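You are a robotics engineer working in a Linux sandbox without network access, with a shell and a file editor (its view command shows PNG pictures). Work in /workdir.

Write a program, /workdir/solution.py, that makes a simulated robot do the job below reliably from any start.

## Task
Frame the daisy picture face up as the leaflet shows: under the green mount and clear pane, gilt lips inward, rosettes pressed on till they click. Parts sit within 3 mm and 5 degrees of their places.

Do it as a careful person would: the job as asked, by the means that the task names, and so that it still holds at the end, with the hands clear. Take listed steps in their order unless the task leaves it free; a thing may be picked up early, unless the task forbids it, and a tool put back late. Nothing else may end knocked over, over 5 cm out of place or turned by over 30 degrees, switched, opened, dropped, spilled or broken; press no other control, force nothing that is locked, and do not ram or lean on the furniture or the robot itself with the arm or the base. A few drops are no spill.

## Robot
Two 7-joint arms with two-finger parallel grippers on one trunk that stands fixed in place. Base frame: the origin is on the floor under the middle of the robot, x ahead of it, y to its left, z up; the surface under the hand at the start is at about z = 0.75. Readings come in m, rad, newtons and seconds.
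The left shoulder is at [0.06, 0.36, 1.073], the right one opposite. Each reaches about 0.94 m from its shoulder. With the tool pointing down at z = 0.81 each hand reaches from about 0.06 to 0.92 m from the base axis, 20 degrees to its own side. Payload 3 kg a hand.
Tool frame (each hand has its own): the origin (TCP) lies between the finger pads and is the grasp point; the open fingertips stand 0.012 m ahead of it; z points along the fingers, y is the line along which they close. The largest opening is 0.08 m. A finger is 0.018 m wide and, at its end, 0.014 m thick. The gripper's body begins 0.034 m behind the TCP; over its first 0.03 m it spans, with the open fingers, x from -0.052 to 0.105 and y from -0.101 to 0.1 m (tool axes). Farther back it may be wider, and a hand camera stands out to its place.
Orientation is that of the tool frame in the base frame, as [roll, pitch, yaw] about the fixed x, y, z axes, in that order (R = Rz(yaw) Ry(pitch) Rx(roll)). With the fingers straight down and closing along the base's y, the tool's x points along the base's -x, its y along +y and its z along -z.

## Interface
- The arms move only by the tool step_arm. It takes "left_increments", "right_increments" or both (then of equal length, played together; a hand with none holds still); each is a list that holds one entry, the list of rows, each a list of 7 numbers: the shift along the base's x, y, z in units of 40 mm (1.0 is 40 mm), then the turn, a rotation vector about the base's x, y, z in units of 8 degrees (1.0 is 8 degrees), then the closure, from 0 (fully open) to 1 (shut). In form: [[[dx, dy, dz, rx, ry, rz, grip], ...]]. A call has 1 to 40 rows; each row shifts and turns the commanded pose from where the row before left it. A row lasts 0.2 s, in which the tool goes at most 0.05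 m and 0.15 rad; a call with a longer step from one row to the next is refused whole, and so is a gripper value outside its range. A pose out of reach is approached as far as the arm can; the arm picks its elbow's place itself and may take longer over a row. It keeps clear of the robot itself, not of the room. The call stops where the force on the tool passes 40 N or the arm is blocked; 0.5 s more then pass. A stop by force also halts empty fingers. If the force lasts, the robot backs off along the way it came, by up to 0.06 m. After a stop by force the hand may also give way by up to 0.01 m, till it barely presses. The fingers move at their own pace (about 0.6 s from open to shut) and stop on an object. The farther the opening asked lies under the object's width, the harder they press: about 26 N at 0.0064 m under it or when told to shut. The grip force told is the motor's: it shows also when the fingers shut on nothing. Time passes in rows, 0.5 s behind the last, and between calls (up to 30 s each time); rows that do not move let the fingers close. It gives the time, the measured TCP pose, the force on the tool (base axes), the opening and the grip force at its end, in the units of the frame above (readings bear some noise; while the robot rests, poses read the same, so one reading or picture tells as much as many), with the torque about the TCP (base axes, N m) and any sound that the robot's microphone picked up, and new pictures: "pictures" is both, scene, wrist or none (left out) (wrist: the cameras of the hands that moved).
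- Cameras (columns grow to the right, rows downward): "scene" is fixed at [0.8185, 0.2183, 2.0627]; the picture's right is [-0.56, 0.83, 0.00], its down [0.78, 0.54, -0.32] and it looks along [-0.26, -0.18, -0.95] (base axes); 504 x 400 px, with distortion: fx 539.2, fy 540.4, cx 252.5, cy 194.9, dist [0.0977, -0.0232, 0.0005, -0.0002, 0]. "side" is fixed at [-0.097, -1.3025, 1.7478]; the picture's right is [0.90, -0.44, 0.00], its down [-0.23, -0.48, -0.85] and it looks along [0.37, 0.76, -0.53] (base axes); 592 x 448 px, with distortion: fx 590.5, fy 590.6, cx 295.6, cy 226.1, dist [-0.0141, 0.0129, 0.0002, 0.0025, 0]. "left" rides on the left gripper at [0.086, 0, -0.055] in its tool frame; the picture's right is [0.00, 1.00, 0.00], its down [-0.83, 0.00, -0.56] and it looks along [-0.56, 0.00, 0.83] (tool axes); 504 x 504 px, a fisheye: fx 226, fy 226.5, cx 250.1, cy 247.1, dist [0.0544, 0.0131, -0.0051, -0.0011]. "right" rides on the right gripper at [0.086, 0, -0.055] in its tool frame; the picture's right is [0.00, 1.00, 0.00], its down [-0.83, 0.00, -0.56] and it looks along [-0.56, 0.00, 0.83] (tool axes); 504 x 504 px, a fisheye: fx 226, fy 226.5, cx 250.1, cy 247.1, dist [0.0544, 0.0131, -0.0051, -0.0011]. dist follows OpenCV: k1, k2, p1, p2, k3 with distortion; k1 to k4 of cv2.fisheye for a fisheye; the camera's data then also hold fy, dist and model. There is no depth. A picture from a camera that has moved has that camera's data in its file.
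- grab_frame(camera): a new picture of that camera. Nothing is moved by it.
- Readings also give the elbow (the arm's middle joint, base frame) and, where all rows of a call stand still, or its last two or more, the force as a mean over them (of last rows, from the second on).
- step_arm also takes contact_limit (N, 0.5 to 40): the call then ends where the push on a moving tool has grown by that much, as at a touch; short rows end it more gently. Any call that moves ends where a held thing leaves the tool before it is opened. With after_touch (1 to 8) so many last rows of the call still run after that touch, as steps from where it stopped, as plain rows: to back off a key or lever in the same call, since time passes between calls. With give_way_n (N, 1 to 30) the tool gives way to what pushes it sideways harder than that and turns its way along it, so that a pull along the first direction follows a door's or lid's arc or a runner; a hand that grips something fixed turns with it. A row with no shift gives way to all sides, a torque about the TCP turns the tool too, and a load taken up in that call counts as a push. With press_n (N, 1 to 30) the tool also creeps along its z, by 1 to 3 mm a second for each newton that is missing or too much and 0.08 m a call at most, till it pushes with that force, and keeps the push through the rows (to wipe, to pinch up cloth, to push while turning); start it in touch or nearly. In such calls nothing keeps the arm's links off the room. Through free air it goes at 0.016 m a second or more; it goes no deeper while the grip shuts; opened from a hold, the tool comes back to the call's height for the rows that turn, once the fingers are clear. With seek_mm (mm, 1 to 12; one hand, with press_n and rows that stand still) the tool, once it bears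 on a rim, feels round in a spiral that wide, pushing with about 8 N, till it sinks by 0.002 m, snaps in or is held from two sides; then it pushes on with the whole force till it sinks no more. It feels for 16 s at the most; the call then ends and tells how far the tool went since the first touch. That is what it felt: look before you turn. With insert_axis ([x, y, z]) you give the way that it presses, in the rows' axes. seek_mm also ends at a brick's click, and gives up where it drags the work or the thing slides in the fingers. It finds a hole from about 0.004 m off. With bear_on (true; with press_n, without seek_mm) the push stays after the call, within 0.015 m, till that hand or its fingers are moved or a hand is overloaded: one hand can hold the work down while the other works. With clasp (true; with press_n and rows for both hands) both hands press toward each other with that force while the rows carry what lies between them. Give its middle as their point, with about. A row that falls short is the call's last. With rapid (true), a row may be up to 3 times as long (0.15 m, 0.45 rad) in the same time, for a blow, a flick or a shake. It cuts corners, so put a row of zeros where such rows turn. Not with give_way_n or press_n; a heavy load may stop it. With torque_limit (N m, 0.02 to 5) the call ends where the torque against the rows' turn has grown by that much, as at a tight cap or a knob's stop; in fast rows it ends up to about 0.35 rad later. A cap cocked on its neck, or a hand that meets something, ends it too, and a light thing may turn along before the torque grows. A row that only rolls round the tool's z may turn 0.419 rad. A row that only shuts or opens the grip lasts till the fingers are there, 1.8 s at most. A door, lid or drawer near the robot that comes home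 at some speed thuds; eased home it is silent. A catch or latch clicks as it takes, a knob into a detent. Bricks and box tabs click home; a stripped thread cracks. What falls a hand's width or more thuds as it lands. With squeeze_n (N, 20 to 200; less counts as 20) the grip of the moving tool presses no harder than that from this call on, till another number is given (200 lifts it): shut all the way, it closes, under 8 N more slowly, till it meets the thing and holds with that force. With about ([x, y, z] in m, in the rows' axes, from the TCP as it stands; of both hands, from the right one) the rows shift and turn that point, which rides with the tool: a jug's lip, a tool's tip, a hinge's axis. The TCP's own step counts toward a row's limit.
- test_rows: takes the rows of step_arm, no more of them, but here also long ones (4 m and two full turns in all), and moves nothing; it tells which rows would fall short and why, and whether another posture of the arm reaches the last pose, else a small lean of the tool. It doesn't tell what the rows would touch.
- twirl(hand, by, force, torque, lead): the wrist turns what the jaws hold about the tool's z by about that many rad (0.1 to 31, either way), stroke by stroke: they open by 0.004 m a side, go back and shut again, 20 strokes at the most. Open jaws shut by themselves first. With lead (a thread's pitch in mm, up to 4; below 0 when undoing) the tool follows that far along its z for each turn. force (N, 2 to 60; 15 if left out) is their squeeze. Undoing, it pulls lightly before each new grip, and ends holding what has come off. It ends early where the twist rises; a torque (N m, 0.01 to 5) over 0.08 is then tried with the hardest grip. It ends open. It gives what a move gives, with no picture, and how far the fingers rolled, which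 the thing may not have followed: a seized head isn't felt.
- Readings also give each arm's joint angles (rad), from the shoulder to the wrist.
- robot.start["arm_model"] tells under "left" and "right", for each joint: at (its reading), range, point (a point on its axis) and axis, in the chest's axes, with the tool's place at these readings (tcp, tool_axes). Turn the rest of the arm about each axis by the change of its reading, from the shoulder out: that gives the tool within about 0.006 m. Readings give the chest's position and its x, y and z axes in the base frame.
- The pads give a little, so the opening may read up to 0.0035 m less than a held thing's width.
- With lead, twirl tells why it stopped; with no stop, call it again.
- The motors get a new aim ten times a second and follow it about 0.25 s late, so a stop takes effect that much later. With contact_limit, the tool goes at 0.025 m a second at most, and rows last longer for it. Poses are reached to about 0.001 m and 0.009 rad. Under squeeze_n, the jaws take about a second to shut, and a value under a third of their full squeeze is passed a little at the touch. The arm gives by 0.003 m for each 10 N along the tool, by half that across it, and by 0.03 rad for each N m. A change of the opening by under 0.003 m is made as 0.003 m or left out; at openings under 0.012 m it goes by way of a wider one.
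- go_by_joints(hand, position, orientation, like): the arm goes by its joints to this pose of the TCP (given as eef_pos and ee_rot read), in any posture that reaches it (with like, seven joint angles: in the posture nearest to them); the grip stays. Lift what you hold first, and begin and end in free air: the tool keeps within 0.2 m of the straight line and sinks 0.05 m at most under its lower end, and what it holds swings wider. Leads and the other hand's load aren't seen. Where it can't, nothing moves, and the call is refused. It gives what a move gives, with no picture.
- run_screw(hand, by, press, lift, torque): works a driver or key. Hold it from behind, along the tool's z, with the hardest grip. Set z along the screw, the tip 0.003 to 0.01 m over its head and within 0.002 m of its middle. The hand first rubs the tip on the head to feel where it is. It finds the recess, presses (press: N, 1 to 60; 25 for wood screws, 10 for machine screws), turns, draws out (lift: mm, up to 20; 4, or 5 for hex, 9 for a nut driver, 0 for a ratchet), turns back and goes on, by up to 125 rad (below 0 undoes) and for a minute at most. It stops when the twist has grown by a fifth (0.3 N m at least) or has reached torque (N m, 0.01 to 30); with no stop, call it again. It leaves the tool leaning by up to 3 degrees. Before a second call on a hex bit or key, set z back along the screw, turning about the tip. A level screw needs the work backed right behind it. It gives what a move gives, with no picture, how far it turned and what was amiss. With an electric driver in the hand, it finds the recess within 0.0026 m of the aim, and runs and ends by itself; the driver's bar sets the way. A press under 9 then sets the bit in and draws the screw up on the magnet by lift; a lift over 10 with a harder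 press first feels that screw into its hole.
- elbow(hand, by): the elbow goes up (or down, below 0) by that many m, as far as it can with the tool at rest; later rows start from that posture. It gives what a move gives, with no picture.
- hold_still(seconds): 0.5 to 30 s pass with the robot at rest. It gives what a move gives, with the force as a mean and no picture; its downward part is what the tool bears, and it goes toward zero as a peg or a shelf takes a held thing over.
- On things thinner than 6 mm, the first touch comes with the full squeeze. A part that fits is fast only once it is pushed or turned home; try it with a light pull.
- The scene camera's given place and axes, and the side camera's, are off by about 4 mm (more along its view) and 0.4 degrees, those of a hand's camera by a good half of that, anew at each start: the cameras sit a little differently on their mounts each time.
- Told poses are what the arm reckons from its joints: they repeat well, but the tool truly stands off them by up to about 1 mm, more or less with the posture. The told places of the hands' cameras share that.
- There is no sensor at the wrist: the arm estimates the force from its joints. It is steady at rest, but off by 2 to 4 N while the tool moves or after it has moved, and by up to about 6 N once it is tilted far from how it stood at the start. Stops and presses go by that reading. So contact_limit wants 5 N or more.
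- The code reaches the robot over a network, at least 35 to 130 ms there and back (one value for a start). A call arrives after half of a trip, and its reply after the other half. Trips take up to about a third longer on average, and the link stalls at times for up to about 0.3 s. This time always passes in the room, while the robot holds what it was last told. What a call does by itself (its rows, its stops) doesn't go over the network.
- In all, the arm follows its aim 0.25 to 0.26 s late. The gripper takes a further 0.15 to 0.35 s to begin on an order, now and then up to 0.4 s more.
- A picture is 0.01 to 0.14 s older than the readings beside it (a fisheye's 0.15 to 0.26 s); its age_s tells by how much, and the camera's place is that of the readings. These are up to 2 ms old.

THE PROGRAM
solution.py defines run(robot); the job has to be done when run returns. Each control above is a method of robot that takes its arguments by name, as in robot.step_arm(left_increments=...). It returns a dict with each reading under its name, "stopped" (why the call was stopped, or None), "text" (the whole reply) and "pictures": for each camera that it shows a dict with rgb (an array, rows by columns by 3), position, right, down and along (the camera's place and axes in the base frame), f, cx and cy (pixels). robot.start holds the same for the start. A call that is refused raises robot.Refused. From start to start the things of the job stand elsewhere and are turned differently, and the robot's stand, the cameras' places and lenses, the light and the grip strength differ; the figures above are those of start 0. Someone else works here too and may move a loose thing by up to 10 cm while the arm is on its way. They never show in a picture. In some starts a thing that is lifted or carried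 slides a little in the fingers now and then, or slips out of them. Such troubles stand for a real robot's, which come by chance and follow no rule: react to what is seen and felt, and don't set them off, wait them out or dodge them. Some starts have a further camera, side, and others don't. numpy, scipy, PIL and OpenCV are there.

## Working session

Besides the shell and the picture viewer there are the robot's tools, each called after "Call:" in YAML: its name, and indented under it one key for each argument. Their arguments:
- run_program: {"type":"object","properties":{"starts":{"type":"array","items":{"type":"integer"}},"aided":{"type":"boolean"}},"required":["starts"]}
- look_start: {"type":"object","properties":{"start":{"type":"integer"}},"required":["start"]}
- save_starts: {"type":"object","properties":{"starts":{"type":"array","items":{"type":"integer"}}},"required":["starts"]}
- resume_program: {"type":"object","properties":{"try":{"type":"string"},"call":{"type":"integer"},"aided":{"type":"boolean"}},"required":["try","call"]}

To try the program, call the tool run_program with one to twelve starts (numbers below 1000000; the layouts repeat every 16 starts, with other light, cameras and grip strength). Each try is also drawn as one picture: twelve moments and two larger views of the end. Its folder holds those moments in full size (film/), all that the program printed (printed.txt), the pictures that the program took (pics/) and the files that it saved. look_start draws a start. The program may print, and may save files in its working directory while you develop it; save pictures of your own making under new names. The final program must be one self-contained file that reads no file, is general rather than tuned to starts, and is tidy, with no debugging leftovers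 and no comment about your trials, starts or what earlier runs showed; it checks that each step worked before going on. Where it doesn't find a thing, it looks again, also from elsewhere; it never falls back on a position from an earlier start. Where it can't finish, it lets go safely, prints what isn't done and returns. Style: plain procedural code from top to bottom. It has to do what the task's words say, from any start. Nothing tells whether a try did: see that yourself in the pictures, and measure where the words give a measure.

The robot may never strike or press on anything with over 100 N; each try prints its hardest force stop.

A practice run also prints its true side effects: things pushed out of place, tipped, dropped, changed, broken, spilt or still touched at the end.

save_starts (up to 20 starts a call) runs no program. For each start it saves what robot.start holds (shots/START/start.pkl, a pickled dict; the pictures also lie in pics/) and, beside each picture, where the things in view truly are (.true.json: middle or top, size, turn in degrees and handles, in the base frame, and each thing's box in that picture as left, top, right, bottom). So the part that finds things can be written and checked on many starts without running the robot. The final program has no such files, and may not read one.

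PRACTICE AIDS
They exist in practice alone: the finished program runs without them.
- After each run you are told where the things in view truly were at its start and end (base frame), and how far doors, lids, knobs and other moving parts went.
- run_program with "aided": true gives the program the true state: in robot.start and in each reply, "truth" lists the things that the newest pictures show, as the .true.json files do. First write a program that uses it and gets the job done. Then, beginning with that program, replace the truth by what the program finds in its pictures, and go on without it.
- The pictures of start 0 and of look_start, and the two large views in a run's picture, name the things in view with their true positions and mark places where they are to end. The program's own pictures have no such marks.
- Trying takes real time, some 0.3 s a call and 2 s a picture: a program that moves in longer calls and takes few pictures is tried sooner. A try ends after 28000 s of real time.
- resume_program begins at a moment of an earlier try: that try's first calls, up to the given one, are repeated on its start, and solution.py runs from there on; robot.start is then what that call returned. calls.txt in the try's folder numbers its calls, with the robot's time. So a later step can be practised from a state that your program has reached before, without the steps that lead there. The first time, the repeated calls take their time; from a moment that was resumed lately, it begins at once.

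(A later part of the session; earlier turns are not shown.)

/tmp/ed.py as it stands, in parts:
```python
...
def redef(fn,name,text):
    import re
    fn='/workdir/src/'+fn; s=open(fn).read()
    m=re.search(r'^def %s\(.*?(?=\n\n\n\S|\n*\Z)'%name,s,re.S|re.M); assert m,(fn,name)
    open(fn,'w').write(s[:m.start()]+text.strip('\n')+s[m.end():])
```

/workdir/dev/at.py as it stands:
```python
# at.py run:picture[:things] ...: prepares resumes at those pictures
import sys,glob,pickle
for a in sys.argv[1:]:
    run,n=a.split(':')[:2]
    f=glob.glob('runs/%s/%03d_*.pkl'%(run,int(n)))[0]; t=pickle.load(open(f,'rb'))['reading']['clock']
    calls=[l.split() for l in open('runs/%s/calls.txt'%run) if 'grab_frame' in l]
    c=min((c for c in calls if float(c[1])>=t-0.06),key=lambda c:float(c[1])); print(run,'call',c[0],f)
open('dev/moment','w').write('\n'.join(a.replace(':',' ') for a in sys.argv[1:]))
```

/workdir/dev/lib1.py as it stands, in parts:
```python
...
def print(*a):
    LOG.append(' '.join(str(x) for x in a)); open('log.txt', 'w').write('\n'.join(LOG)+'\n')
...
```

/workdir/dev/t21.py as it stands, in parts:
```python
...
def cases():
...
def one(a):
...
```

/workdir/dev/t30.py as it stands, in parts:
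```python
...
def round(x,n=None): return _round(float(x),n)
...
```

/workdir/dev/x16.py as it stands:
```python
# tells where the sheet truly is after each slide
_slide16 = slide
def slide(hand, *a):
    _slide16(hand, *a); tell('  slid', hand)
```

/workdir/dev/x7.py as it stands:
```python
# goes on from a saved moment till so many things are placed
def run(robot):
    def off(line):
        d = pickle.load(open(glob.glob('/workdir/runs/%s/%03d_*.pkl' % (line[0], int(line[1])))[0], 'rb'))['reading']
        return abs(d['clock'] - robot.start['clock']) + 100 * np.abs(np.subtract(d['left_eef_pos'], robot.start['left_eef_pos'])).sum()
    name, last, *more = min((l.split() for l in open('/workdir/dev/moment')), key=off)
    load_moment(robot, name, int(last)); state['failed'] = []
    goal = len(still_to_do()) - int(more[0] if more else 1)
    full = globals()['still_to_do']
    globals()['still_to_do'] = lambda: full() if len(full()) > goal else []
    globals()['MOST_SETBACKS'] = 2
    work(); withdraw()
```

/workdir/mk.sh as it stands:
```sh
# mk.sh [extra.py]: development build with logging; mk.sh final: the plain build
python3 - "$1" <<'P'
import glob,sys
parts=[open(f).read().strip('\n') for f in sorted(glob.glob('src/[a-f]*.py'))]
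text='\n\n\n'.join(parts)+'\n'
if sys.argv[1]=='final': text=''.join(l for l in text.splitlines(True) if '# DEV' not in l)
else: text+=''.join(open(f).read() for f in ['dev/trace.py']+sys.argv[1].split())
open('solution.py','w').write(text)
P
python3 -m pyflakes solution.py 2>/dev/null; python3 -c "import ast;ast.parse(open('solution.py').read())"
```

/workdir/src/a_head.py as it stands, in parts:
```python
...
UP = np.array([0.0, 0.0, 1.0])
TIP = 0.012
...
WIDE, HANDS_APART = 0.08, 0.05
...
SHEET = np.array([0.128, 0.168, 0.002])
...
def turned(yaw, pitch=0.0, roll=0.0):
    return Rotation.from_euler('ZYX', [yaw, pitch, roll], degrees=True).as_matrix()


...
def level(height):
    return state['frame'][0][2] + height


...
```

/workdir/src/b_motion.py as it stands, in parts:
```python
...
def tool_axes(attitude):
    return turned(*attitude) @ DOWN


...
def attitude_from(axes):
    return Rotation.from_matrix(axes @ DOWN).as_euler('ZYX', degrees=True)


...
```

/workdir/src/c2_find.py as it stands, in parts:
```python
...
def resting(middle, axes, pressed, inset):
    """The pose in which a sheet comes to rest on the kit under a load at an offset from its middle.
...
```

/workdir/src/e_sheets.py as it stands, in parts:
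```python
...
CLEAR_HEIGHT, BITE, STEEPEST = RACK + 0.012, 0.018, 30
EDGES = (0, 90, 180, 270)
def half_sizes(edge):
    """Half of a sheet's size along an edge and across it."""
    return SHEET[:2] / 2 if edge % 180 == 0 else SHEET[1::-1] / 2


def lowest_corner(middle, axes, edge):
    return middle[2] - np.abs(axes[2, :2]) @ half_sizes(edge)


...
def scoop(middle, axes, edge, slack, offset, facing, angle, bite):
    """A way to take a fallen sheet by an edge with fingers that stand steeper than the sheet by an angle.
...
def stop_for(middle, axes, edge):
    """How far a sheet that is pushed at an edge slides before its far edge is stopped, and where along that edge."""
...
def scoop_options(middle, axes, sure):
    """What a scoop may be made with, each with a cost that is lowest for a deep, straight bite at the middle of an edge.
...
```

```bash
cd /workdir && python3 - <<'E'
exec(open('/tmp/ed.py').read())
redef('e_sheets.py','hinged','''def hinges(middle, axes, edge):
    """Offsets along an edge, each with the pose from which a sheet that is raised there swings up, and what stops it.

    A far edge that hangs in the air first sinks onto what lies under it.
    """
    (half, across), own = half_sizes(edge), axes @ turned(edge)
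    (sunk, sunk_axes), _ = resting(middle, axes, -0.97 * across * own[:, 1], 0.0015)
    along, outward, _ = (sunk_axes @ turned(edge)).T
    sinks = (sunk - across * outward)[2] < (middle - across * own[:, 1])[2] - 0.004 and along @ own[:, 0] > 0.9
    pose, stop = (middle, own), stop_for(middle, own, edge)
    for offset in half * np.array([0, 0.3, -0.3, 0.6, -0.6, 0.85, -0.85]):
        if sinks:
            rim, foot = middle + own @ [offset, across, 0], middle + own @ [offset, -across, 0]
            normal = np.cross(along, rim - [*foot[:2], (sunk + offset * along - across * outward)[2]])
            hinged = np.column_stack([along, np.cross(normal, along), normal])
            hinged /= np.linalg.norm(hinged, axis=0)
            pose = rim - hinged @ [offset, across, 0], hinged
            stop = stop_for(*pose, edge)
        yield offset, pose, stop
''')
redef('e_sheets.py','scoop_options','''def scoop_options(middle, axes, sure):
    """What a scoop may be made with, each with a cost that is lowest for a deep, straight bite at the middle of an edge.

    A steep finger pushes a sheet away, so a scoop is sure only if the finger lies flat or the sheet is stopped behind it.
    """
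    for edge in EDGES:
        for (offset, pose, (slack, met)), angle in product(hinges(middle, axes, edge), range(0, 66, 6)):
            if angle < 10:
                pose, slack = (middle, axes @ turned(edge)), 0 * slack
            _, flatness, descent = pose[1][2] @ tool_axes((0, 0, angle - 90))
            stopped = (met < offset + 0.02).any() and (met > offset - 0.02).any()
            if descent < -0.3 and (not sure or stopped or angle < 10 or abs(flatness) > np.cos(np.radians(STEEPEST))):
                for facing, bite in product((1, -1), (BITE, 0.012, 0.007)):
                    yield angle + 300 * abs(offset) - 2500 * bite, edge, (*pose, edge, slack, offset, facing, angle, bite)
''')
E
sh mk.sh "dev/x4.py dev/x7.py dev/x16.py"; awk 'length>132 && !/# DEV/ {print FILENAME": "FNR": "length}' src/*.py; cat > dev/t22.py <<'E'
exec(open('dev/t21.py').read().split("if __name__")[0])
import cProfile,pstats
c=[a for a in cases() if '021_start118' in a[0] or '041_start118' in a[0]]
for a in c: print(one(a))
pr=cProfile.Profile(); pr.enable(); print(one(c[0])); pr.disable(); pstats.Stats(pr).sort_stats('cumtime').print_stats(18)
E
python3 dev/t22.py | cut -c1-150; python3 dev/at.py 021_start118:13 019_start16:15 020_start12:12 019_start27:12 061_start147:13
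```

```text
021_start118 L1 [-35, 203, 21, 4, -11, 9]: nudge left ([-16.0, -1.0, 0.0], [-27.0, 130.0, 9.0], [-84.0, 0.0, 0.0]) 5s
041_start118 L1 [-46, 201, 13, -4, 0, 13]: scoop right [90, 0.05, 1.0, 30.0, 0.012, 3, [1.0, 2.0, -2.0]] 2s
041_start118 L1 [-35, 195, 23, 0, 26, 0]: scoop right [90, 0.0, 1.0, 12.0, 0.018, 0, [0.0, 0.0, 0.0]] 0s
021_start118 L1 [-35, 203, 21, 4, -11, 9]: nudge left ([-16.0, -1.0, 0.0], [-27.0, 130.0, 9.0], [-84.0, 0.0, 0.0]) 5s
         1054476 function calls (1046667 primitive calls) in 4.440 seconds

   Ordered by: cumulative time
   List reduced from 243 to 18 due to restriction <18>

   ncalls  tottime  percall  cumtime  percall filename:lineno(function)
      514    0.012    0.000    2.237    0.004 <string>:124(passes)
     1448    0.006    0.000    2.164    0.001 <string>:123(clear_of)
     2813    0.143    0.000    2.021    0.001 <string>:115(reaches_into)
    60752    0.809    0.000    1.864    0.000 <string>:118(<genexpr>)
14519/10079    0.016    0.000    1.198    0.000 {built-in method builtins.any}
   115715    1.041    0.000    1.041    0.000 {method 'reduce' of 'numpy.ufunc' objects}
    51653    0.024    0.000    0.967    0.000 {method 'all' of 'numpy.ndarray' objects}
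    62872    0.325    0.000    0.325    0.000 {intersectConvexConvex}
      509    0.030    0.000    0.321    0.001 <string>:100(scoop)
     2394    0.195    0.000    0.251    0.000 <string>:111(edge_points)
     7909    0.125    0.000    0.156    0.000 <string>:51(turned)
     4581    0.038    0.000    0.135    0.000 <string>:109(bearing)
       50    0.003    0.000    0.130    0.003 <string>:139(stop_for)
    52390    0.023    0.000    0.105    0.000 {method 'any' of 'numpy.ndarray' objects}
      513    0.032    0.000    0.096    0.000 <string>:28(attitude_from)


021_start118 call 87 runs/021_start118/013_check_frame.pkl
019_start16 call 126 runs/019_start16/015_find_racked_sheet.pkl
020_start12 call 90 runs/020_start12/012_find_racked_sheet.pkl
019_start27 call 91 runs/019_start27/012_find_racked_sheet.pkl
061_start147 call 88 runs/061_start147/013_check_frame.pkl
```

Call:
resume_program:
  try: "021_start118"
  call: 87

```text
start 118: the simulator could not run this start; take another
```

Call:
resume_program:
  try: "020_start12"
  call: 90

```text
start 12: the program ran to its end; ended at 461 s after 113 calls; force stops 0; side effects: none; picture: runs/078_start12/film.png
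truly, at the start (base frame, m): frame back middle [0.525, -0.08, 0.775], turned -90.0 degrees; finished daisy picture middle [0.515, 0.119, 0.851], turned 90.0 degrees; window mount middle [0.515, 0.174, 0.851], turned -90.0 degrees; acrylic pane middle [0.515, 0.219, 0.851], turned 90.0 degrees; long frame rail middle [0.645, -0.37, 0.769], turned 41.0 degrees; long frame rail middle [0.525, -0.315, 0.769], turned -90.0 degrees; short frame rail middle [0.456, -0.354, 0.769], turned 78.0 degrees; short frame rail middle [0.344, -0.314, 0.757], turned -90.0 degrees; corner rosette middle [0.391, 0.104, 0.768], turned -76.0 degrees; corner rosette middle [0.349, -0.037, 0.765], turned 59.0 degrees; corner rosette middle [0.359, -0.121, 0.768], turned -110.0 degrees; corner rosette middle [0.479, -0.22, 0.768], turned 52.0 degrees; leaflet middle [0.772, -0.08, 0.895], turned -90.0 degrees; framing drawing board middle [0.615, -0.08, 0.773], turned -90.0 degrees
truly, at the end (base frame, m): frame back middle [0.525, -0.081, 0.775], turned -90.0 degrees; finished daisy picture middle [0.524, -0.081, 0.769], turned -90.0 degrees; window mount middle [0.446, 0.242, 0.855], turned 112.0 degrees; acrylic pane middle [0.515, 0.223, 0.851], turned -90.0 degrees; long frame rail middle [0.645, -0.37, 0.769], turned 41.0 degrees; long frame rail middle [0.525, -0.315, 0.769], turned -90.0 degrees; short frame rail middle [0.456, -0.354, 0.769], turned 78.0 degrees; short frame rail middle [0.344, -0.314, 0.757], turned -90.0 degrees; corner rosette middle [0.391, 0.104, 0.768], turned -76.0 degrees; corner rosette middle [0.349, -0.037, 0.765], turned 59.0 degrees; corner rosette middle [0.359, -0.121, 0.768], turned -110.0 degrees; corner rosette middle [0.479, -0.22, 0.768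], turned 52.0 degrees; daisy card set middle [0.64, -0.757, 0.759], turned -93.0 degrees
Setback: the fingers did not shut on the sheet
Setback: the mount does not lie flat in the pocket
Setback: the mount does not lie flat in the pocket
```

```bash
cd /workdir && for r in $(ls runs | tail -2); do echo == $r; grep -v "follow" runs/$r/log.txt | cut -c1-170; done
```

```text
== 076_start27
 185.6 racked False
 196.2   fallen 0.86 0 [-30.2, 193.7, 20.4] [  4.5 -10.3   9.9]
 210.7   plan left [[-13.6, -1.1, -0.0]] [-84.   0.   0.] [-22.6, 121.2, 7.9] 0.04
 235.2    touch slide [1.4, -0.8, 4.6] [-0.1, -0.1, 0.6]
 261.1   fallen 0.85 0 [-41.9, 191.8, 13.6] [ 4.  -0.5 12.7]
 281.3   fallen 0.89 0 [-41.8, 191.6, 13.7] [ 4.1 -0.2 13. ]
 310.6   plan right 90 [90, 0.05, 1, 48, 0.018, True, 0.0] [ 94. -13. -42.]
 323.2    free take_fallen [0.6, 0.1, -0.8] [-0.4, -3.2, -0.6]
 334.6   swung 0.0
 337.4 RAISE next_step Setback('the fingers did not shut on the sheet')
 363.6 racked False
 373.4   fallen 0.86 0 [-43.2, 193.6, 13.5] [ 1.3 -0.1 12.7]
 393.6   fallen 0.89 0 [-43.2, 193.5, 13.8] [ 1.2 -0.1 12.9]
 420.7   plan right 90 [90, 0.025, 1, 36, 0.007, True, 0.0] [ 91. -13. -54.]
 436.0    free take_fallen [0.5, 0.9, 0.4] [0.9, -2.3, -2.9]
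 444.4   swung 0.0
 447.2 RAISE next_step Setback('the fingers did not shut on the sheet')
 472.9 racked False
 482.7   fallen 0.85 0 [-35.0, 191.9, 23.7] [ 1.5 24.9  1.1]
 503.4   fallen 0.83 0 [-34.9, 191.7, 23.9] [ 1.4 24.5  1.1]
 534.0   plan right 90 [90, 0.0, 1, 12, 0.018, True, 0.0] [ 91.  -1. -53.]
 546.1    free take_fallen [0.7, -0.0, -0.2] [-0.7, -1.5, -0.7]
 551.4   swung 2.2
 565.1   sheet in hand 0.97 [1.5, 3.5, 0.0] [ 0.   0.  -0.4] [1.1, -1.3, -0.1]
 575.3    free stand_in_pocket [-0.1, 0.5, 0.8] [-1.0, -1.6, -0.4]
 615.0   felt -0.1
 622.7   felt -0.0
 627.0   twist -0.0 0.91
 627.0   twist -0.1 0.91
== 078_start12
 179.1 racked False
 188.9   fallen 0.88 0 [-10.6, 259.2, 98.3] [-0.4 -0.1 55.7]
 205.4    refused right [491.6, -80.3, 814.4] [ 90.   0. -36.] 22 (row 14: joint 5, 7 at its end (1 is at the shoulder); short by 0.09 m and 0.017 rad; anot
 205.4   plan left 90 [90, 0.0, -1.0, 36.0, 0.018, 0, [0.0, 0.0, 0.0]] [-90.  56.  54.]
 236.0    free take_fallen [-0.5, 0.3, -0.8] [5.8, -1.0, 3.2]
 244.6   swung 0.0
 245.8 RAISE next_step Setback('the fingers did not shut on the sheet')
 271.4 racked False
 281.8   fallen 0.44 0 [-0.2, -1.2, 5.9] [ 0.   4.2 -0.1]
 302.6   fallen 0.40 0 [-1.5, -1.4, 6.2] [-0.3  0.1 -2.7]
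 342.2   felt -2.0
 350.3   felt -1.9
 350.3 RAISE next_step Setback('the mount does not lie flat in the pocket')
 376.2 racked False
 386.0   fallen 0.42 0 [-0.5, -1.1, 6.1] [-0.   4.5 -0.4]
 407.5   fallen 0.31 0 [-2.2, -1.2, 7.1] [-0.8  0.3 -3.4]
 447.6   felt -2.1
 455.3   felt -1.8
 455.3 RAISE next_step Setback('the mount does not lie flat in the pocket')
```

```bash
cd /workdir && ls runs | grep "_start12$\|_start20$\|_start23$\|_start28$\|_start15$" | tr '\n' ' '; for r in $(ls runs | grep "_start12$\|_start20$\|_start23$\|_start28$"); do if grep -q "fallen" runs/$r/log.txt 2>/dev/null; then echo == $r; grep  "fallen\|plan \|swung\|RAISE\|END" runs/$r/log.txt | head -8 | cut -c1-150; fi; done
```

```text
010_start12 015_start15 015_start20 015_start23 015_start28 018_start15 018_start20 018_start23 018_start28 019_start15 019_start20 019_start28 020_start12 020_start15 024_start12 035_start15 038_start15 040_start15 074_start12 075_start15 078_start12 == 018_start20
 154.5 RAISE move Setback('the part slipped out of the fingers')
 177.9   fallen 0.93 0.79 [-11.8, 259.5, 97.9] [-0.2  0.1 55.9]
 187.9 RAISE next_step Setback('there is no way to take the fallen sheet')
 231.6   fallen 0.91 0.78 [-11.8, 259.7, 98.0] [-0.2  0.1 55.8]
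 241.7 RAISE next_step Setback('there is no way to take the fallen sheet')
 286.1   fallen 0.92 0.78 [-11.7, 259.5, 97.9] [-0.2  0.1 55.7]
 296.2 RAISE next_step Setback('there is no way to take the fallen sheet')
 340.2   fallen 0.91 0.78 [-11.8, 259.5, 98.1] [-0.2  0.1 55.7]
== 018_start23
  87.8 RAISE move Setback('the part slipped out of the fingers')
 114.6   fallen 0.90 0.51 [-10.0, 228.4, 104.2] [ 0.  -0.  64.8]
 132.6    free take_fallen [0.6, -0.1, -0.6] [-1.2, -0.3, 0.6]
== 018_start28
  95.9 RAISE move Setback('the part slipped out of the fingers')
 125.8   fallen 0.89 0.78 [-9.4, 181.2, 37.9] [ 0.   0.3 30.9]
 155.2    touch take_fallen [-8.0, -6.3, 9.7] [1.3, -0.8, 4.3]
 157.1 RAISE next_step Setback('the fingers met something beside the sheet')
 185.4   fallen 0.88 0.81 [-8.3, 181.1, 38.6] [-0.1  0.2 30.9]
 212.9    touch take_fallen [-6.9, -5.0, 9.7] [-0.3, -2.4, 4.1]
 214.8 RAISE next_step Setback('the fingers met something beside the sheet')
 242.2   fallen 0.89 0.80 [-7.1, 181.4, 38.3] [-0.1  0.1 30.9]
== 019_start20
 232.1 RAISE move Setback('the part slipped out of the fingers')
 257.1   fallen 0.78 0.92 [-32.7, 185.4, 28.7] [ 1.3  0.6 17.5]
 277.1    free take_fallen [0.4, 0.4, -0.8] [-2.5, -2.6, 1.2]
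 316.6 RAISE move Setback('the left hand did not reach its place')
 347.3   fallen 0.97 0.39 [-0.7, -0.7, 6.0] [-0.1 -0.3  0. ]
 347.3   fallen 0.97 0.39 [-0.7, -0.7, 6.0] [-0.1 -0.2  0. ]
 347.3   fallen 0.97 0.39 [-0.7, -0.8, 5.9] [-0.1 -0.2  0.1]
 360.8   fallen 0.97 0.38 [-0.6, -1.3, 5.1] [-0.1 -0.2  0.4]
== 019_start28
  96.8 RAISE move Setback('the part slipped out of the fingers')
 124.7   fallen 0.97 0.98 [15.1, 113.6, 18.2] [-12.7  -4.8   8.1]
 171.2   fallen 0.97 0.97 [16.4, 90.5, 16.0] [-18.9  -7.1   2. ]
 232.2   fallen 0.99 0.99 [2.8, 49.0, 13.9] [-18.6  -6.9   2.5]
 283.6   fallen 1.00 1.00 [23.4, 41.6, 13.5] [-17.9  -0.2   8.1]
 305.8    free take_fallen [0.0, 0.0, -0.4] [0.8, 0.0, 0.0]
== 020_start12
 159.3 RAISE move Setback('the part slipped out of the fingers')
 185.0   fallen 0.96 0.78 [-10.3, 259.1, 98.3] [-0.1  0.1 55.6]
 208.3    free take_fallen [0.7, 0.1, -0.1] [6.7, -1.4, 3.2]
 213.0   swung 2.1
== 078_start12
 188.9   fallen 0.88 0 [-10.6, 259.2, 98.3] [-0.4 -0.1 55.7]
 205.4   plan left 90 [90, 0.0, -1.0, 36.0, 0.018, 0, [0.0, 0.0, 0.0]] [-90.  56.  54.]
 236.0    free take_fallen [-0.5, 0.3, -0.8] [5.8, -1.0, 3.2]
 244.6   swung 0.0
 245.8 RAISE next_step Setback('the fingers did not shut on the sheet')
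 281.8   fallen 0.44 0 [-0.2, -1.2, 5.9] [ 0.   4.2 -0.1]
 302.6   fallen 0.40 0 [-1.5, -1.4, 6.2] [-0.3  0.1 -2.7]
 350.3 RAISE next_step Setback('the mount does not lie flat in the pocket')
```

View /workdir/runs/078_start12/film.png

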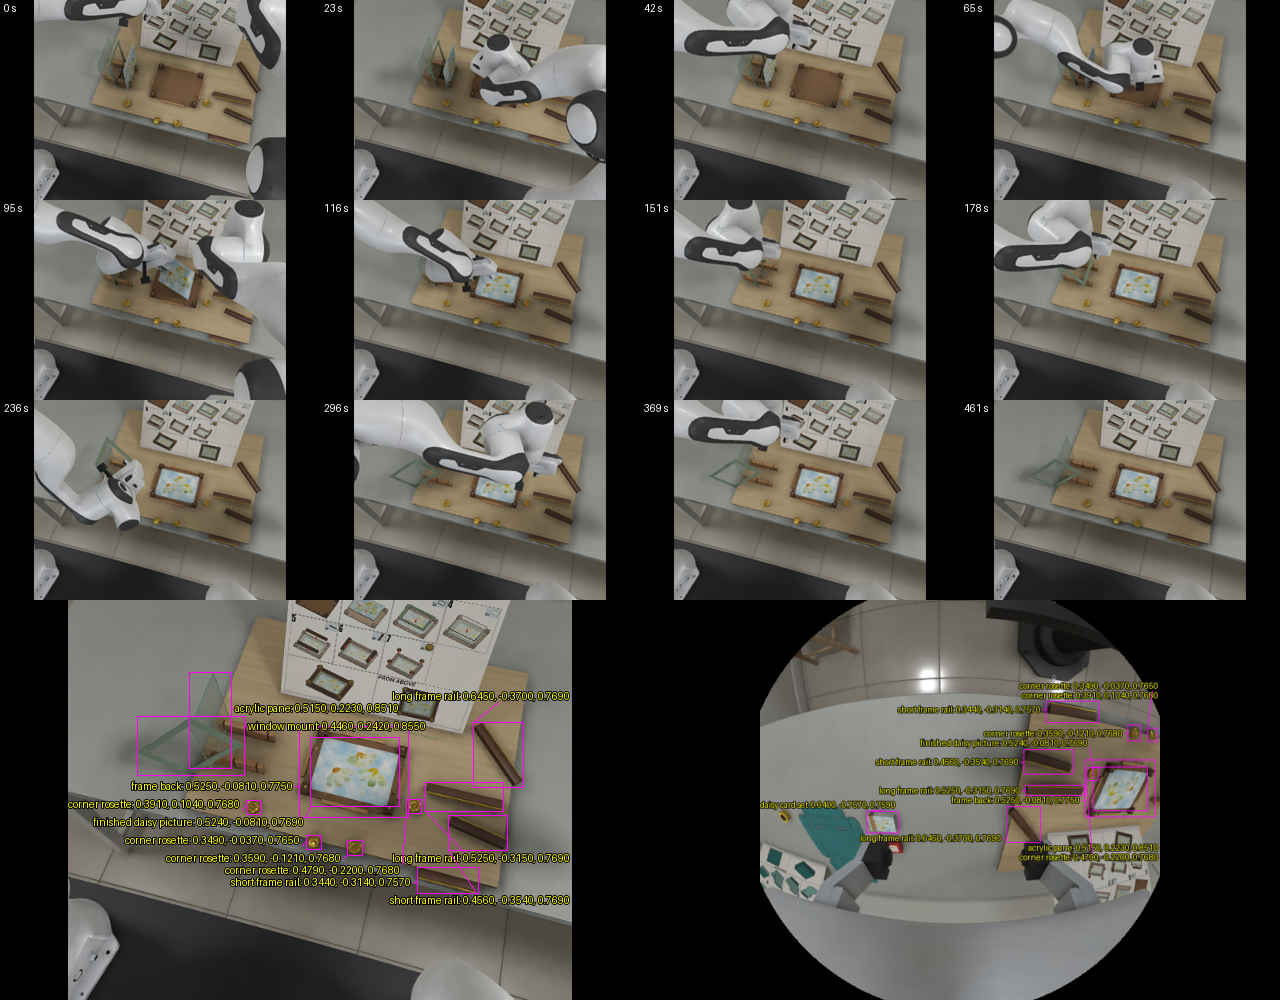

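```bash
cd /workdir && cat dev/vt.py; sed -n 14,32p runs/020_start12/log.txt | cut -c1-160; grep -n "def scoops" -A32 old/src_061/e_sheets.py; ls runs/024_start12; head -30 runs/024_start12/log.txt | cut -c1-150
```

```text
import pickle,glob,sys,time
for f in ('a_head','b_motion','c1_vision','c2_find','c3_look','d_plan','e_sheets','f_job'):
    try: exec(open(f'/workdir/src/{f}.py').read())
    except FileNotFoundError: pass
np.set_printoptions(suppress=True,linewidth=200)
KIND={'long frame rail':'long rail','short frame rail':'short rail','corner rosette':'rosette'}
def reset():
    state.update(mount={h:np.zeros(6) for h in HANDS},loose=[]); state.update(board_colour={},frames={},laid=0,free={k:list(v) for k,v in SEATS.items()})
def loadv(fn,bal=True):
    d=pickle.load(open(fn,'rb')); state['reading']=d['reading']; v=make_view(d['hand'],d['pic']); v['d']=d; v['fn']=fn
    return balance(v) if bal else v
def trueB(v):
    t=[t for t in v['d']['truth'] if t['name']=='frame back']
    return np.array([*t[0]['centre'][:2],0.768]) if t else None
def draw(v,traced=None,k=2):
    im=cv2.resize(np.ascontiguousarray(v['picture']['rgb'][:,:,::-1]),None,fx=k,fy=k,interpolation=cv2.INTER_CUBIC)
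    for w,pts,found,pl in traced or state['debug'][0]:
        if w is not v or not len(pts): continue
        u,vv,_=pixels(v,pts)
        for a,b,f in zip(u,vv,found): cv2.circle(im,(int((a+.5)*k*4-2),int((b+.5)*k*4-2)),5,(0,255,0) if f else (0,0,255),-1,cv2.LINE_AA,2)
    return im
def calibrate(run,hand):
    fs=[f for f in sorted(glob.glob(run+'/*_calib.pkl')) if pickle.load(open(f,'rb'))['hand']==hand]
    B=trueB(loadv(fs[0],False)); state['frame']=(B+[0.003,-0.003,0],np.eye(3))
    vs=[loadv(f) for f in fs]
    state['frame'],sup=fit(vs,[(SHAPE['back'],*state['frame'])],fixtures(),(0.01,0.01,1e-5,0.01,0.01,3),(14,7,3,2),(0.004,0.5))
    return vs,B,sup
 151.2    free take_from_rack [-0.6, -0.4, -0.1] [1.4, -0.9, 0.6]
 159.3 DROPPED at [-11.4, 248.2, 194.3] [  0.   0. -15.]
 159.3 RAISE move Setback('the part slipped out of the fingers')
 175.1 racked False
 185.0   fallen 0.96 0.78 [-10.3, 259.1, 98.3] [-0.1  0.1 55.6]
 195.4   pinch left 90 [ 9.0e+01  0.0e+00 -1.0e+00  3.2e+01  1.8e-02] [-90.  56.  58.]
 208.3    free take_fallen [0.7, 0.1, -0.1] [6.7, -1.4, 3.2]
 209.6   jam 7.1 vs 13.2 [7.8, -3.4, 2.8]
 213.0   swung 2.1
 225.1   sheet in hand 0.94 [-4.1, -2.5, -0.1] [ 0.   0.  -0.8] [1.0, 0.1, 0.1]
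 232.6    free stand_in_pocket [-0.1, -0.6, 0.2] [4.0, -1.3, 2.0]
 261.4   felt 0.0
 268.8   felt 0.0
 273.0   follow True [1.3, 0.3, 0.0] 0.04 124
 273.0 RECOVERED
137:def scoops(middle, axes, sure=True):
138-    """The scoops for which the hand has room, least askew first, each with a hand and the pocket's edge to go to.
139-
140-    A steep finger pushes a sheet away, so a scoop is sure only if the finger lies flat enough or the sheet is stopped.
141-    """
142-    room = around_sheets()
143-    options = [(edge, share * half_sizes(edge)[0], facing, angle, bite) for edge in (0, 90, 180, 270) for facing in (1, -1)
144-               for share in (0, 0.3, -0.3, 0.6, -0.6, 0.85, -0.85) for angle in range(0, 66, 6) for bite in (BITE, 0.012, 0.007)]
145-    stopped = {edge: slides_to(middle, axes, middle, -0.005 * (axes @ turned(edge))[:, 1] * (1, 1, 0), 0.0005) is None
146-               for edge in (0, 90, 180, 270)}
147-    for edge, *option in sorted(options, key=lambda option: option[3] + 300 * abs(option[1]) - 2500 * option[4]):
148-        plan = scoop(middle, axes @ turned(edge), edge, *option)
149-        position, attitude, _ = plan['swing'][0]
150-        plan['grasp'] = {'position': position, 'yaw': attitude[0]}
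151-        steep = abs(tool_axes(attitude)[2, 1]) < np.cos(np.radians(STEEPEST)) and not stopped[edge]
152-        if (sure and steep) or tool_axes(attitude)[2, 2] > -0.3:
153-            continue
154-        if not (passes(plan['approach'][::-1], room) and passes(plan['swing'], room)):
155-            continue
156-        for hand, goal in (('left', 0), ('right', 90), ('left', 90), ('right', 180)):
157-            fitting = (edge - goal) % (360 if state['laid'] == 0 else 180) == 0
158-            if fitting and not times_failed(hand, plan['grasp']):
159-                onward = [(*pose, SHEET[2]) for pose in way_to_pocket(hand, plan['held'], goal, *plan['swing'][-1][:2])]
160-                onward += [under_sheet(plan['held'], goal, slope) for slope in (39, 22, 7)]
161-                wrist = max(abs(wrist_turn(hand, point, turn[0])) for point, turn, _ in (onward[0], onward[-1]))
162-                if wrist < 140 and passes(plan['swing'][-1:] + onward[:-1], room):
163-                    plan['option'] = [edge, *np.round(option, 3).tolist(), steep, stopped[edge]]  # DEV
164-                    yield dict(plan, hand=hand, edge=goal, way=plan['approach'] + plan['swing'] + onward)
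165-
166-
167-def take_fallen(plan):
168-    hand, measured_in = plan['hand'], state['frame'][0]
169-    call_on(hand)
picshead: cannot open 'runs/024_start12/log.txt' for reading: No such file or directory
```

View /workdir/runs/020_start12/film.png

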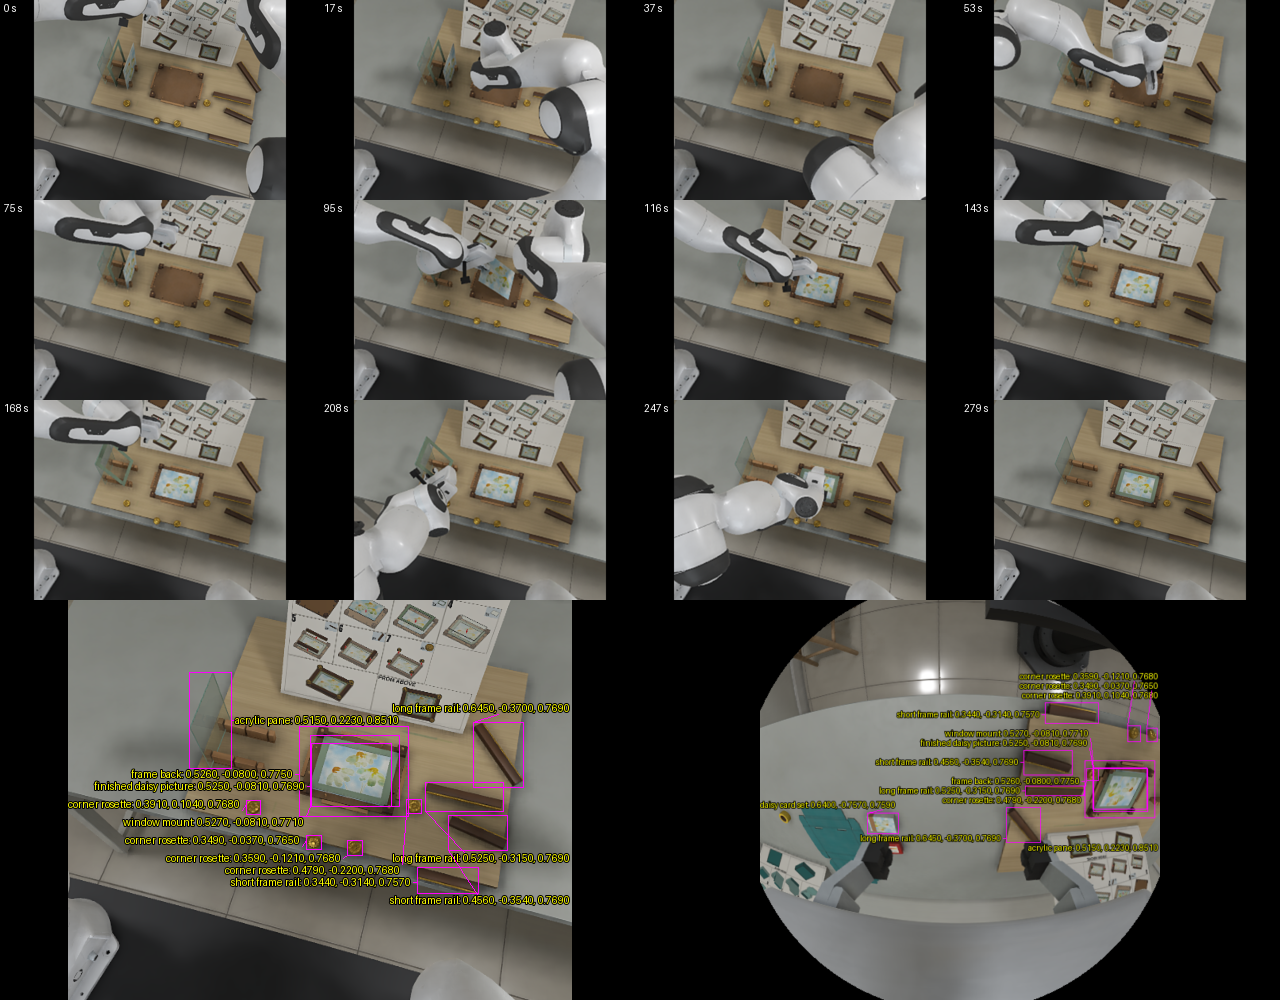

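```bash
cd /workdir && python3 - <<'E'
exec(open('/tmp/ed.py').read())
redef('e_sheets.py','scoop','''def scoop(middle, axes, edge, slack, offset, facing, angle, skew, bite):
    """A way to take a fallen sheet by an edge with fingers that stand steeper than it by an angle, and askew to that edge.

    The lower finger pushes the sheet on by its slack and raises the edge till the sheet has swung into
    line with the fingers, which then shut.
    """
    across, in_line = half_sizes(edge)[1], tool_axes((skew, 0, -90))
    hand_axes, own = axes @ turned(0, 0, angle) @ in_line, (in_line * (facing, facing, 1)).T
    attitude, foot = attitude_from(hand_axes * (facing, facing, 1)), middle + slack + axes @ [offset, -across, 0]

    def bearing(share, opening, short=0.0):
        rim = foot + (2 * across - 0.002) * axes @ turned(0, 0, share * angle)[:, 1]
        return rim + hand_axes @ [0, short - opening / 2, np.interp(share, (0.5, 1), (bite, BITE)) - TIP], attitude, opening

    swing = [bearing(share, min(WIDE, 0.012 + 0.002 * (1 - share) * angle)) for share in np.linspace(0, 1, 7)]
    held = own @ [-offset, -across, 0] - [0, 0, BITE - TIP], own
    hung, shut = tool_axes(attitude), bearing(1, SHEET[2])
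    rise = max(level(CLEAR_HEIGHT) - lowest_corner(shut[0] + hung @ held[0], hung @ own, edge), 0.005)
    beside = bearing(0, swing[0][2], 0.006)[0] - slack
    drawn_back = beside - 0.05 * hand_axes[:, 2]
    approach = [(point, attitude, swing[0][2]) for point in (np.array([*drawn_back[:2], level(0.29)]), drawn_back, beside)]
    return {'held': held, 'approach': approach, 'swing': swing + [(shut[0] + rise * UP, attitude, SHEET[2])]}
''')
redef('e_sheets.py','scoop_options','''def scoop_options(middle, axes, sure):
    """What a scoop may be made with, each with a cost that is lowest for a deep, straight bite at the middle of an edge.

    A steep finger pushes a sheet away, so a scoop is sure only if the finger lies flat or the sheet is stopped behind it.
    At a sloping edge the fingers may point down the slope.
    """
    for edge in EDGES:
        own = axes @ turned(edge)
        skews = [0] if abs(own[2, 0]) < 0.3 else np.sign(-own[2, 0]) * np.array([0, 30, 45])
        for (offset, pose, (slack, met)), angle, skew in product(hinges(middle, axes, edge), range(0, 66, 6), skews):
            if angle < 10:
                pose, slack = (middle, own), 0 * slack
            _, flatness, descent = pose[1][2] @ turned(0, 0, angle) @ tool_axes((skew, 0, -90))
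            stopped = (met < offset + 0.02).any() and (met > offset - 0.02).any()
            if descent < -0.3 and (not sure or stopped or angle < 10 or abs(flatness) > np.cos(np.radians(STEEPEST))):
                for facing, bite in product((1, -1), (BITE, 0.012, 0.007)):
                    cost = angle + 0.1 * abs(skew) + 200 * abs(offset) - 2500 * bite
                    yield cost, edge, (*pose, edge, slack, offset, facing, angle, skew, bite)
''')
E
sh mk.sh "dev/x4.py dev/x7.py dev/x16.py"; awk 'length>132 && !/# DEV/ {print FILENAME": "FNR": "length}' src/*.py; cat > dev/t22.py <<'E'
exec(open('dev/t21.py').read().split("if __name__")[0])
c=[a for a in cases() if any(n in a[0] for n in sys.argv[1:])]
with mp.Pool(2) as P:
    for s in P.imap(one,c): print(s,flush=True)
E
python3 - <<'E'
exec(open('dev/vt.py').read())
print(np.round(tool_axes((0,0,-90)),2)); print(np.round(tool_axes((30,0,-90)),2))
E
python3 dev/t22.py 018_start20 018_start23 018_start28 019_start15 020_start3 071_start147 073_start16
```

```text
[[-1.  0.  0.]
 [ 0.  0. -1.]
 [ 0. -1. -0.]]
[[-0.87 -0.    0.5 ]
 [-0.5   0.   -0.87]
 [ 0.   -1.   -0.  ]]
018_start20 L1 [-12, 260, 98, 0, 0, 56]: scoop right [90, 0.0, 1.0, 0.0, -30.0, 0.018, 0, [0.0, 0.0, 0.0]] 1s
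018_start23 L0 [-10, 228, 104, 0, 0, 65]: scoop right [90, -0.025, 1.0, 0.0, -30.0, 0.018, 0, [0.0, 0.0, 0.0]] 1s
018_start28 L0 [-9, 181, 38, 0, 0, 31]: unsure right [90, 0.05, 1.0, 24.0, -0.0, 0.018, 0, [0.0, 0.0, 0.0]] 5s
019_start15 L0 [5, 185, 38, -6, 0, 31]: unsure right [90, -0.025, 1.0, 42.0, -0.0, 0.018, 0, [-4.0, 15.0, -15.0]] 11s
020_start3 L1 [-6, 170, 100, 1, 0, -68]: scoop left [180, 0.0, 1.0, 0.0, 0.0, 0.018, 0, [0.0, 0.0, 0.0]] 0s
071_start147 L1 [-2, 202, 22, 4, 10, 12]: nudge2 left ([-9.0, -10.0, -0.0], [1.0, 129.0, 8.0], [-88.0, 0.0, 0.0]) 70s
071_start147 L1 [8, 189, 28, 2, 0, 23]: nudge2 left ([12.0, 0.0, -0.0], [11.0, 121.0, -1.0], [-88.0, 0.0, 0.0]) 46s
071_start147 L1 [17, 189, 28, 2, 0, 23]: nudge2 left ([-27.0, -1.0, -0.0], [20.0, 121.0, -1.0], [-88.0, 0.0, 0.0]) 48s
073_start16 L2 [3, 344, 15, 0, 0, -23]: nudge left ([0.0, -16.0, 0.0], [3.0, 413.0, -14.0], [270.0, 0.0, 0.0]) 13s
073_start16 L2 [-16, 343, 15, 0, 0, -23]: nudge left ([-29.0, -0.0, 0.0], [-16.0, 411.0, -14.0], [270.0, 0.0, 0.0]) 28s
073_start16 L2 [-33, 345, 15, 0, 0, -23]: nudge left ([-16.0, 0.0, 0.0], [-33.0, 413.0, -14.0], [270.0, 0.0, 0.0]) 7s
073_start16 L2 [-52, 344, 15, 0, 0, -23]: nudge left ([0.0, -16.0, 0.0], [-52.0, 413.0, -14.0], [270.0, 0.0, 0.0]) 11s
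073_start16 L2 [-52, 331, 19, 0, 0, -26]: scoop right [90, -0.071, 1.0, 12.0, 0.0, 0.012, 0, [2.0, -2.0, 1.0]] 3s
```

```bash
cd /workdir && for r in 018_start28 019_start15 018_start23; do echo $r; ls runs/$r/*.pkl | sed 's/.*\///' | sed -n 8,16p | tr '\n' ' '; echo; done;  python3 dev/at.py 021_start118:13 020_start12:12 019_start27:12 061_start147:13 018_start28:10 019_start15:10 018_start23:10
```

```text
018_start28
007_find_frame.pkl 008_find_racked_sheet.pkl 009_find_racked_sheet.pkl 010_find_racked_sheet.pkl 011_find_racked_sheet.pkl 012_find_fallen_sheet.pkl 013_find_fallen_sheet.pkl 014_find_fallen_sheet.pkl 015_find_racked_sheet.pkl 
019_start15
007_find_frame.pkl 008_find_racked_sheet.pkl 009_find_racked_sheet.pkl 010_find_racked_sheet.pkl 011_find_racked_sheet.pkl 012_find_fallen_sheet.pkl 013_find_fallen_sheet.pkl 014_find_fallen_sheet.pkl 015_find_racked_sheet.pkl 
018_start23
007_find_frame.pkl 008_find_racked_sheet.pkl 009_find_racked_sheet.pkl 010_find_racked_sheet.pkl 011_find_racked_sheet.pkl 012_find_fallen_sheet.pkl 013_find_fallen_sheet.pkl 014_find_fallen_sheet.pkl 015_look_at_held_sheet.pkl 
021_start118 call 87 runs/021_start118/013_check_frame.pkl
020_start12 call 90 runs/020_start12/012_find_racked_sheet.pkl
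019_start27 call 91 runs/019_start27/012_find_racked_sheet.pkl
061_start147 call 88 runs/061_start147/013_check_frame.pkl
018_start28 call 58 runs/018_start28/010_find_racked_sheet.pkl
019_start15 call 58 runs/019_start15/010_find_racked_sheet.pkl
018_start23 call 57 runs/018_start23/010_find_racked_sheet.pkl
```

Call:
resume_program:
  try: "020_start12"
  call: 90

```text
start 12: the program ran to its end; ended at 305 s after 57 calls; force stops 0; side effects: none; picture: runs/079_start12/film.png
truly, at the start (base frame, m): frame back middle [0.525, -0.08, 0.775], turned -90.0 degrees; finished daisy picture middle [0.515, 0.119, 0.851], turned 90.0 degrees; window mount middle [0.515, 0.174, 0.851], turned -90.0 degrees; acrylic pane middle [0.515, 0.219, 0.851], turned 90.0 degrees; long frame rail middle [0.645, -0.37, 0.769], turned 41.0 degrees; long frame rail middle [0.525, -0.315, 0.769], turned -90.0 degrees; short frame rail middle [0.456, -0.354, 0.769], turned 78.0 degrees; short frame rail middle [0.344, -0.314, 0.757], turned -90.0 degrees; corner rosette middle [0.391, 0.104, 0.768], turned -76.0 degrees; corner rosette middle [0.349, -0.037, 0.765], turned 59.0 degrees; corner rosette middle [0.359, -0.121, 0.768], turned -110.0 degrees; corner rosette middle [0.479, -0.22, 0.768], turned 52.0 degrees; leaflet middle [0.772, -0.08, 0.895], turned -90.0 degrees; framing drawing board middle [0.615, -0.08, 0.773], turned -90.0 degrees
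truly, at the end (base frame, m): frame back middle [0.526, -0.081, 0.775], turned -90.0 degrees; finished daisy picture middle [0.525, -0.081, 0.769], turned -90.0 degrees; window mount middle [0.526, -0.08, 0.771], turned -90.0 degrees; acrylic pane middle [0.515, 0.223, 0.851], turned -90.0 degrees; long frame rail middle [0.645, -0.37, 0.769], turned 41.0 degrees; long frame rail middle [0.525, -0.315, 0.769], turned -90.0 degrees; short frame rail middle [0.456, -0.354, 0.769], turned 78.0 degrees; short frame rail middle [0.344, -0.314, 0.757], turned -90.0 degrees; corner rosette middle [0.391, 0.104, 0.768], turned -76.0 degrees; corner rosette middle [0.349, -0.037, 0.765], turned 59.0 degrees; corner rosette middle [0.359, -0.121, 0.768], turned -110.0 degrees; corner rosette middle [0.479, -0.22, 0.768], turned 52.0 degrees; daisy card set middle [0.64, -0.757, 0.759], turned -93.0 degrees
```

Call:
resume_program:
  try: "021_start118"
  call: 87

```text
start 118: the program ran to its end; ended at 515 s after 140 calls; force stops 0; side effects: none; picture: runs/080_start118/film.png
truly, at the start (base frame, m): frame back middle [0.525, 0.07, 0.775], turned -90.0 degrees; finished daisy picture middle [0.515, 0.269, 0.851], turned 90.0 degrees; window mount middle [0.515, 0.324, 0.851], turned -90.0 degrees; acrylic pane middle [0.515, 0.369, 0.851], turned 90.0 degrees; long frame rail middle [0.638, -0.241, 0.769], turned 76.0 degrees; long frame rail middle [0.525, -0.165, 0.769], turned -90.0 degrees; short frame rail middle [0.47, -0.165, 0.769], turned -90.0 degrees; short frame rail middle [0.415, -0.165, 0.769], turned -90.0 degrees; corner rosette middle [0.654, 0.416, 0.756], turned -40.0 degrees; corner rosette middle [0.391,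 0.102, 0.768], turned -90.0 degrees; corner rosette middle [0.356, 0.029, 0.768], turned 116.0 degrees; corner rosette middle [0.382, -0.064, 0.768], turned -60.0 degrees; leaflet middle [0.772, 0.07, 0.895], turned -90.0 degrees; framing drawing board middle [0.615, 0.07, 0.773], turned -90.0 degrees
truly, at the end (base frame, m): frame back middle [0.526, 0.07, 0.775], turned -90.0 degrees; finished daisy picture middle [0.526, 0.07, 0.769], turned -90.0 degrees; window mount middle [0.526, 0.07, 0.771], turned -90.0 degrees; acrylic pane middle [0.515, 0.368, 0.851], turned 90.0 degrees; long frame rail middle [0.638, -0.241, 0.769], turned 76.0 degrees; long frame rail middle [0.525, -0.165, 0.769], turned -90.0 degrees; short frame rail middle [0.47, -0.165, 0.769], turned -90.0 degrees; short frame rail middle [0.415, -0.165, 0.769], turned -90.0 degrees; corner rosette middle [0.654, 0.416, 0.756], turned -40.0 degrees; corner rosette middle [0.391, 0.102, 0.768], turned -90.0 degrees; corner rosette middle [0.356, 0.029, 0.768], turned 116.0 degrees; corner rosette middle [0.382, -0.064, 0.768], turned -60.0 degrees; daisy card set middle [0.64, -0.607, 0.759], turned -93.0 degrees; teal gift box left front ear middle [0.659, -0.709, 0.751], turned to 0.0 degrees (shut 90.0, open 0.0); red paint tin middle [0.74, -0.607, 0.76], turned -87.0 degrees
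truly, parts that move: teal gift box left front ear turns from 90 (shut) to 0 (open) degrees: 0 at the start, 0 to 0 on the way, 0 at the end
```

```bash
cd /workdir && for r in $(ls runs | tail -2); do echo == $r; grep -v "follow" runs/$r/log.txt | cut -c1-170; done
```

```text
== 079_start12
 179.5 racked False
 190.0   fallen 0.87 0 [-10.2, 259.0, 98.1] [-0.4 -0.1 55.7]
 206.3    refused right [491.6, -83.3, 814.4] [ 90.   0. -36.] 22 (row 3: the arm would meet the other arm; short by 0.155 m and 0.0 rad; another posture of
 206.3   plan right 90 [90, -0.025, 1.0, 0.0, -30.0, 0.018, 0, [0.0, 0.0, 0.0]] [ 44. -46. -54.]
 219.4    free take_fallen [-0.3, 0.2, -0.3] [2.1, 3.0, -1.6]
 223.8   swung 2.1
 238.2   sheet in hand 0.93 [-2.1, 1.7, 0.2] [ 0.1 -0.1  0.4] [-1.1, -0.1, -0.1]
 248.5    free stand_in_pocket [-0.1, 0.3, -0.4] [2.8, 0.2, -1.2]
 287.4   felt -0.2
 295.1   felt -0.2
 299.4   twist 0.1 0.95
 299.4   twist 0.0 0.96
== 080_start118
 177.0 racked False
 186.9   fallen 0.88 0 [-35.5, 202.9, 20.2] [  4.  -11.5   9.3]
 198.7   plan left [[-15.6, -1.1, 0.0]] [-84.   0.   0.] [-27.8, 130.2, 8.5] 0.04
 214.9    touch slide [-0.4, -0.1, 5.1] [-2.4, -0.8, 0.7]
 239.6   fallen 0.89 0 [-38.4, 197.9, 19.1] [-1.9 -9.1 10.2]
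 254.9   plan right [[-4.0, 4.3, -0.0]] [90.  0.  0.] [-38.4, 125.1, 6.2] 0.04
 272.8    touch slide [-0.2, -0.8, 6.1] [-0.3, -0.5, 0.6]
 301.4   fallen 0.87 0 [-38.0, 197.8, 19.2] [-5.  -8.1 10.7]
 315.0   plan left [[7.5, -9.0, 0.0]] [-94.   0.   0.] [-42.1, 125.2, 5.6] 0.04
 346.8    touch slide [0.3, -0.3, 6.8] [-3.3, -0.3, -0.7]
 371.5   fallen 0.91 0 [-37.0, 190.8, 27.8] [-3.4  0.2 23.6]
 385.9    refused right [491.1, 137.8, 814.8] [ 90.   0. -36.] 22 (row 3: the arm would meet the other arm; short by 0.124 m and 0.192 rad; another posture 
 385.9    refused right [491.1, 137.8, 814.8] [ 90.   0. -36.] 22 (row 3: the arm would meet the other arm; short by 0.124 m and 0.192 rad; another posture 
 385.9    refused right [491.0, 116.8, 814.8] [ 90.   0. -36.] 22 (row 2: the arm would meet the other arm; short by 0.042 m and 0.07 rad; another posture o
 385.9   plan right 90 [90, 0.025, 1.0, 30.0, -30.0, 0.018, 0, [0.0, 0.0, 0.0]] [ 61.  -7. -53.]
 424.9    free take_fallen [0.2, 0.5, 0.4] [-2.1, 1.5, -0.1]
 432.6   swung 2.0
 446.5   sheet in hand 0.93 [0.1, -3.7, -0.2] [0.2 0.  2.4] [-0.1, 0.3, 0.1]
 456.6    free stand_in_pocket [0.2, 0.9, 0.0] [-0.9, 0.8, -0.7]
 498.3   felt 0.2
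 506.0   felt -0.0
 510.2   twist 0.0 0.97
 510.2   twist -0.1 0.96
```

Call:
resume_program:
  try: "018_start28"
  call: 58

```text
start 28: the program ran to its end; ended at 241 s after 56 calls; force stops 0; side effects: none; picture: runs/081_start28/film.png
truly, at the start (base frame, m): frame back middle [0.525, -0.08, 0.775], turned -90.0 degrees; finished daisy picture middle [0.515, 0.119, 0.851], turned 90.0 degrees; window mount middle [0.515, 0.174, 0.851], turned -90.0 degrees; acrylic pane middle [0.515, 0.219, 0.851], turned 90.0 degrees; long frame rail middle [0.645, -0.37, 0.769], turned 41.0 degrees; long frame rail middle [0.525, -0.315, 0.769], turned -90.0 degrees; short frame rail middle [0.456, -0.354, 0.769], turned 78.0 degrees; short frame rail middle [0.344, -0.314, 0.757], turned -90.0 degrees; corner rosette middle [0.391, 0.104, 0.768], turned -76.0 degrees; corner rosette middle [0.349, -0.037, 0.765], turned 59.0 degrees; corner rosette middle [0.359, -0.121, 0.768], turned -110.0 degrees; corner rosette middle [0.479, -0.22, 0.768], turned 52.0 degrees; leaflet middle [0.772, -0.08, 0.895], turned -90.0 degrees; framing drawing board middle [0.615, -0.08, 0.773], turned -90.0 degrees
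truly, at the end (base frame, m): frame back middle [0.526, -0.08, 0.775], turned -90.0 degrees; finished daisy picture middle [0.526, -0.08, 0.769], turned -90.0 degrees; window mount middle [0.515, 0.175, 0.851], turned -90.0 degrees; acrylic pane middle [0.515, 0.218, 0.851], turned 90.0 degrees; long frame rail middle [0.645, -0.37, 0.769], turned 41.0 degrees; long frame rail middle [0.525, -0.315, 0.769], turned -90.0 degrees; short frame rail middle [0.456, -0.354, 0.769], turned 78.0 degrees; short frame rail middle [0.344, -0.314, 0.757], turned -90.0 degrees; corner rosette middle [0.391, 0.104, 0.768], turned -76.0 degrees; corner rosette middle [0.349, -0.037, 0.765], turned 59.0 degrees; corner rosette middle [0.359, -0.121, 0.768], turned -110.0 degrees; corner rosette middle [0.479, -0.22, 0.768], turned 52.0 degrees; daisy card set middle [0.64, -0.757, 0.759], turned -93.0 degrees
```

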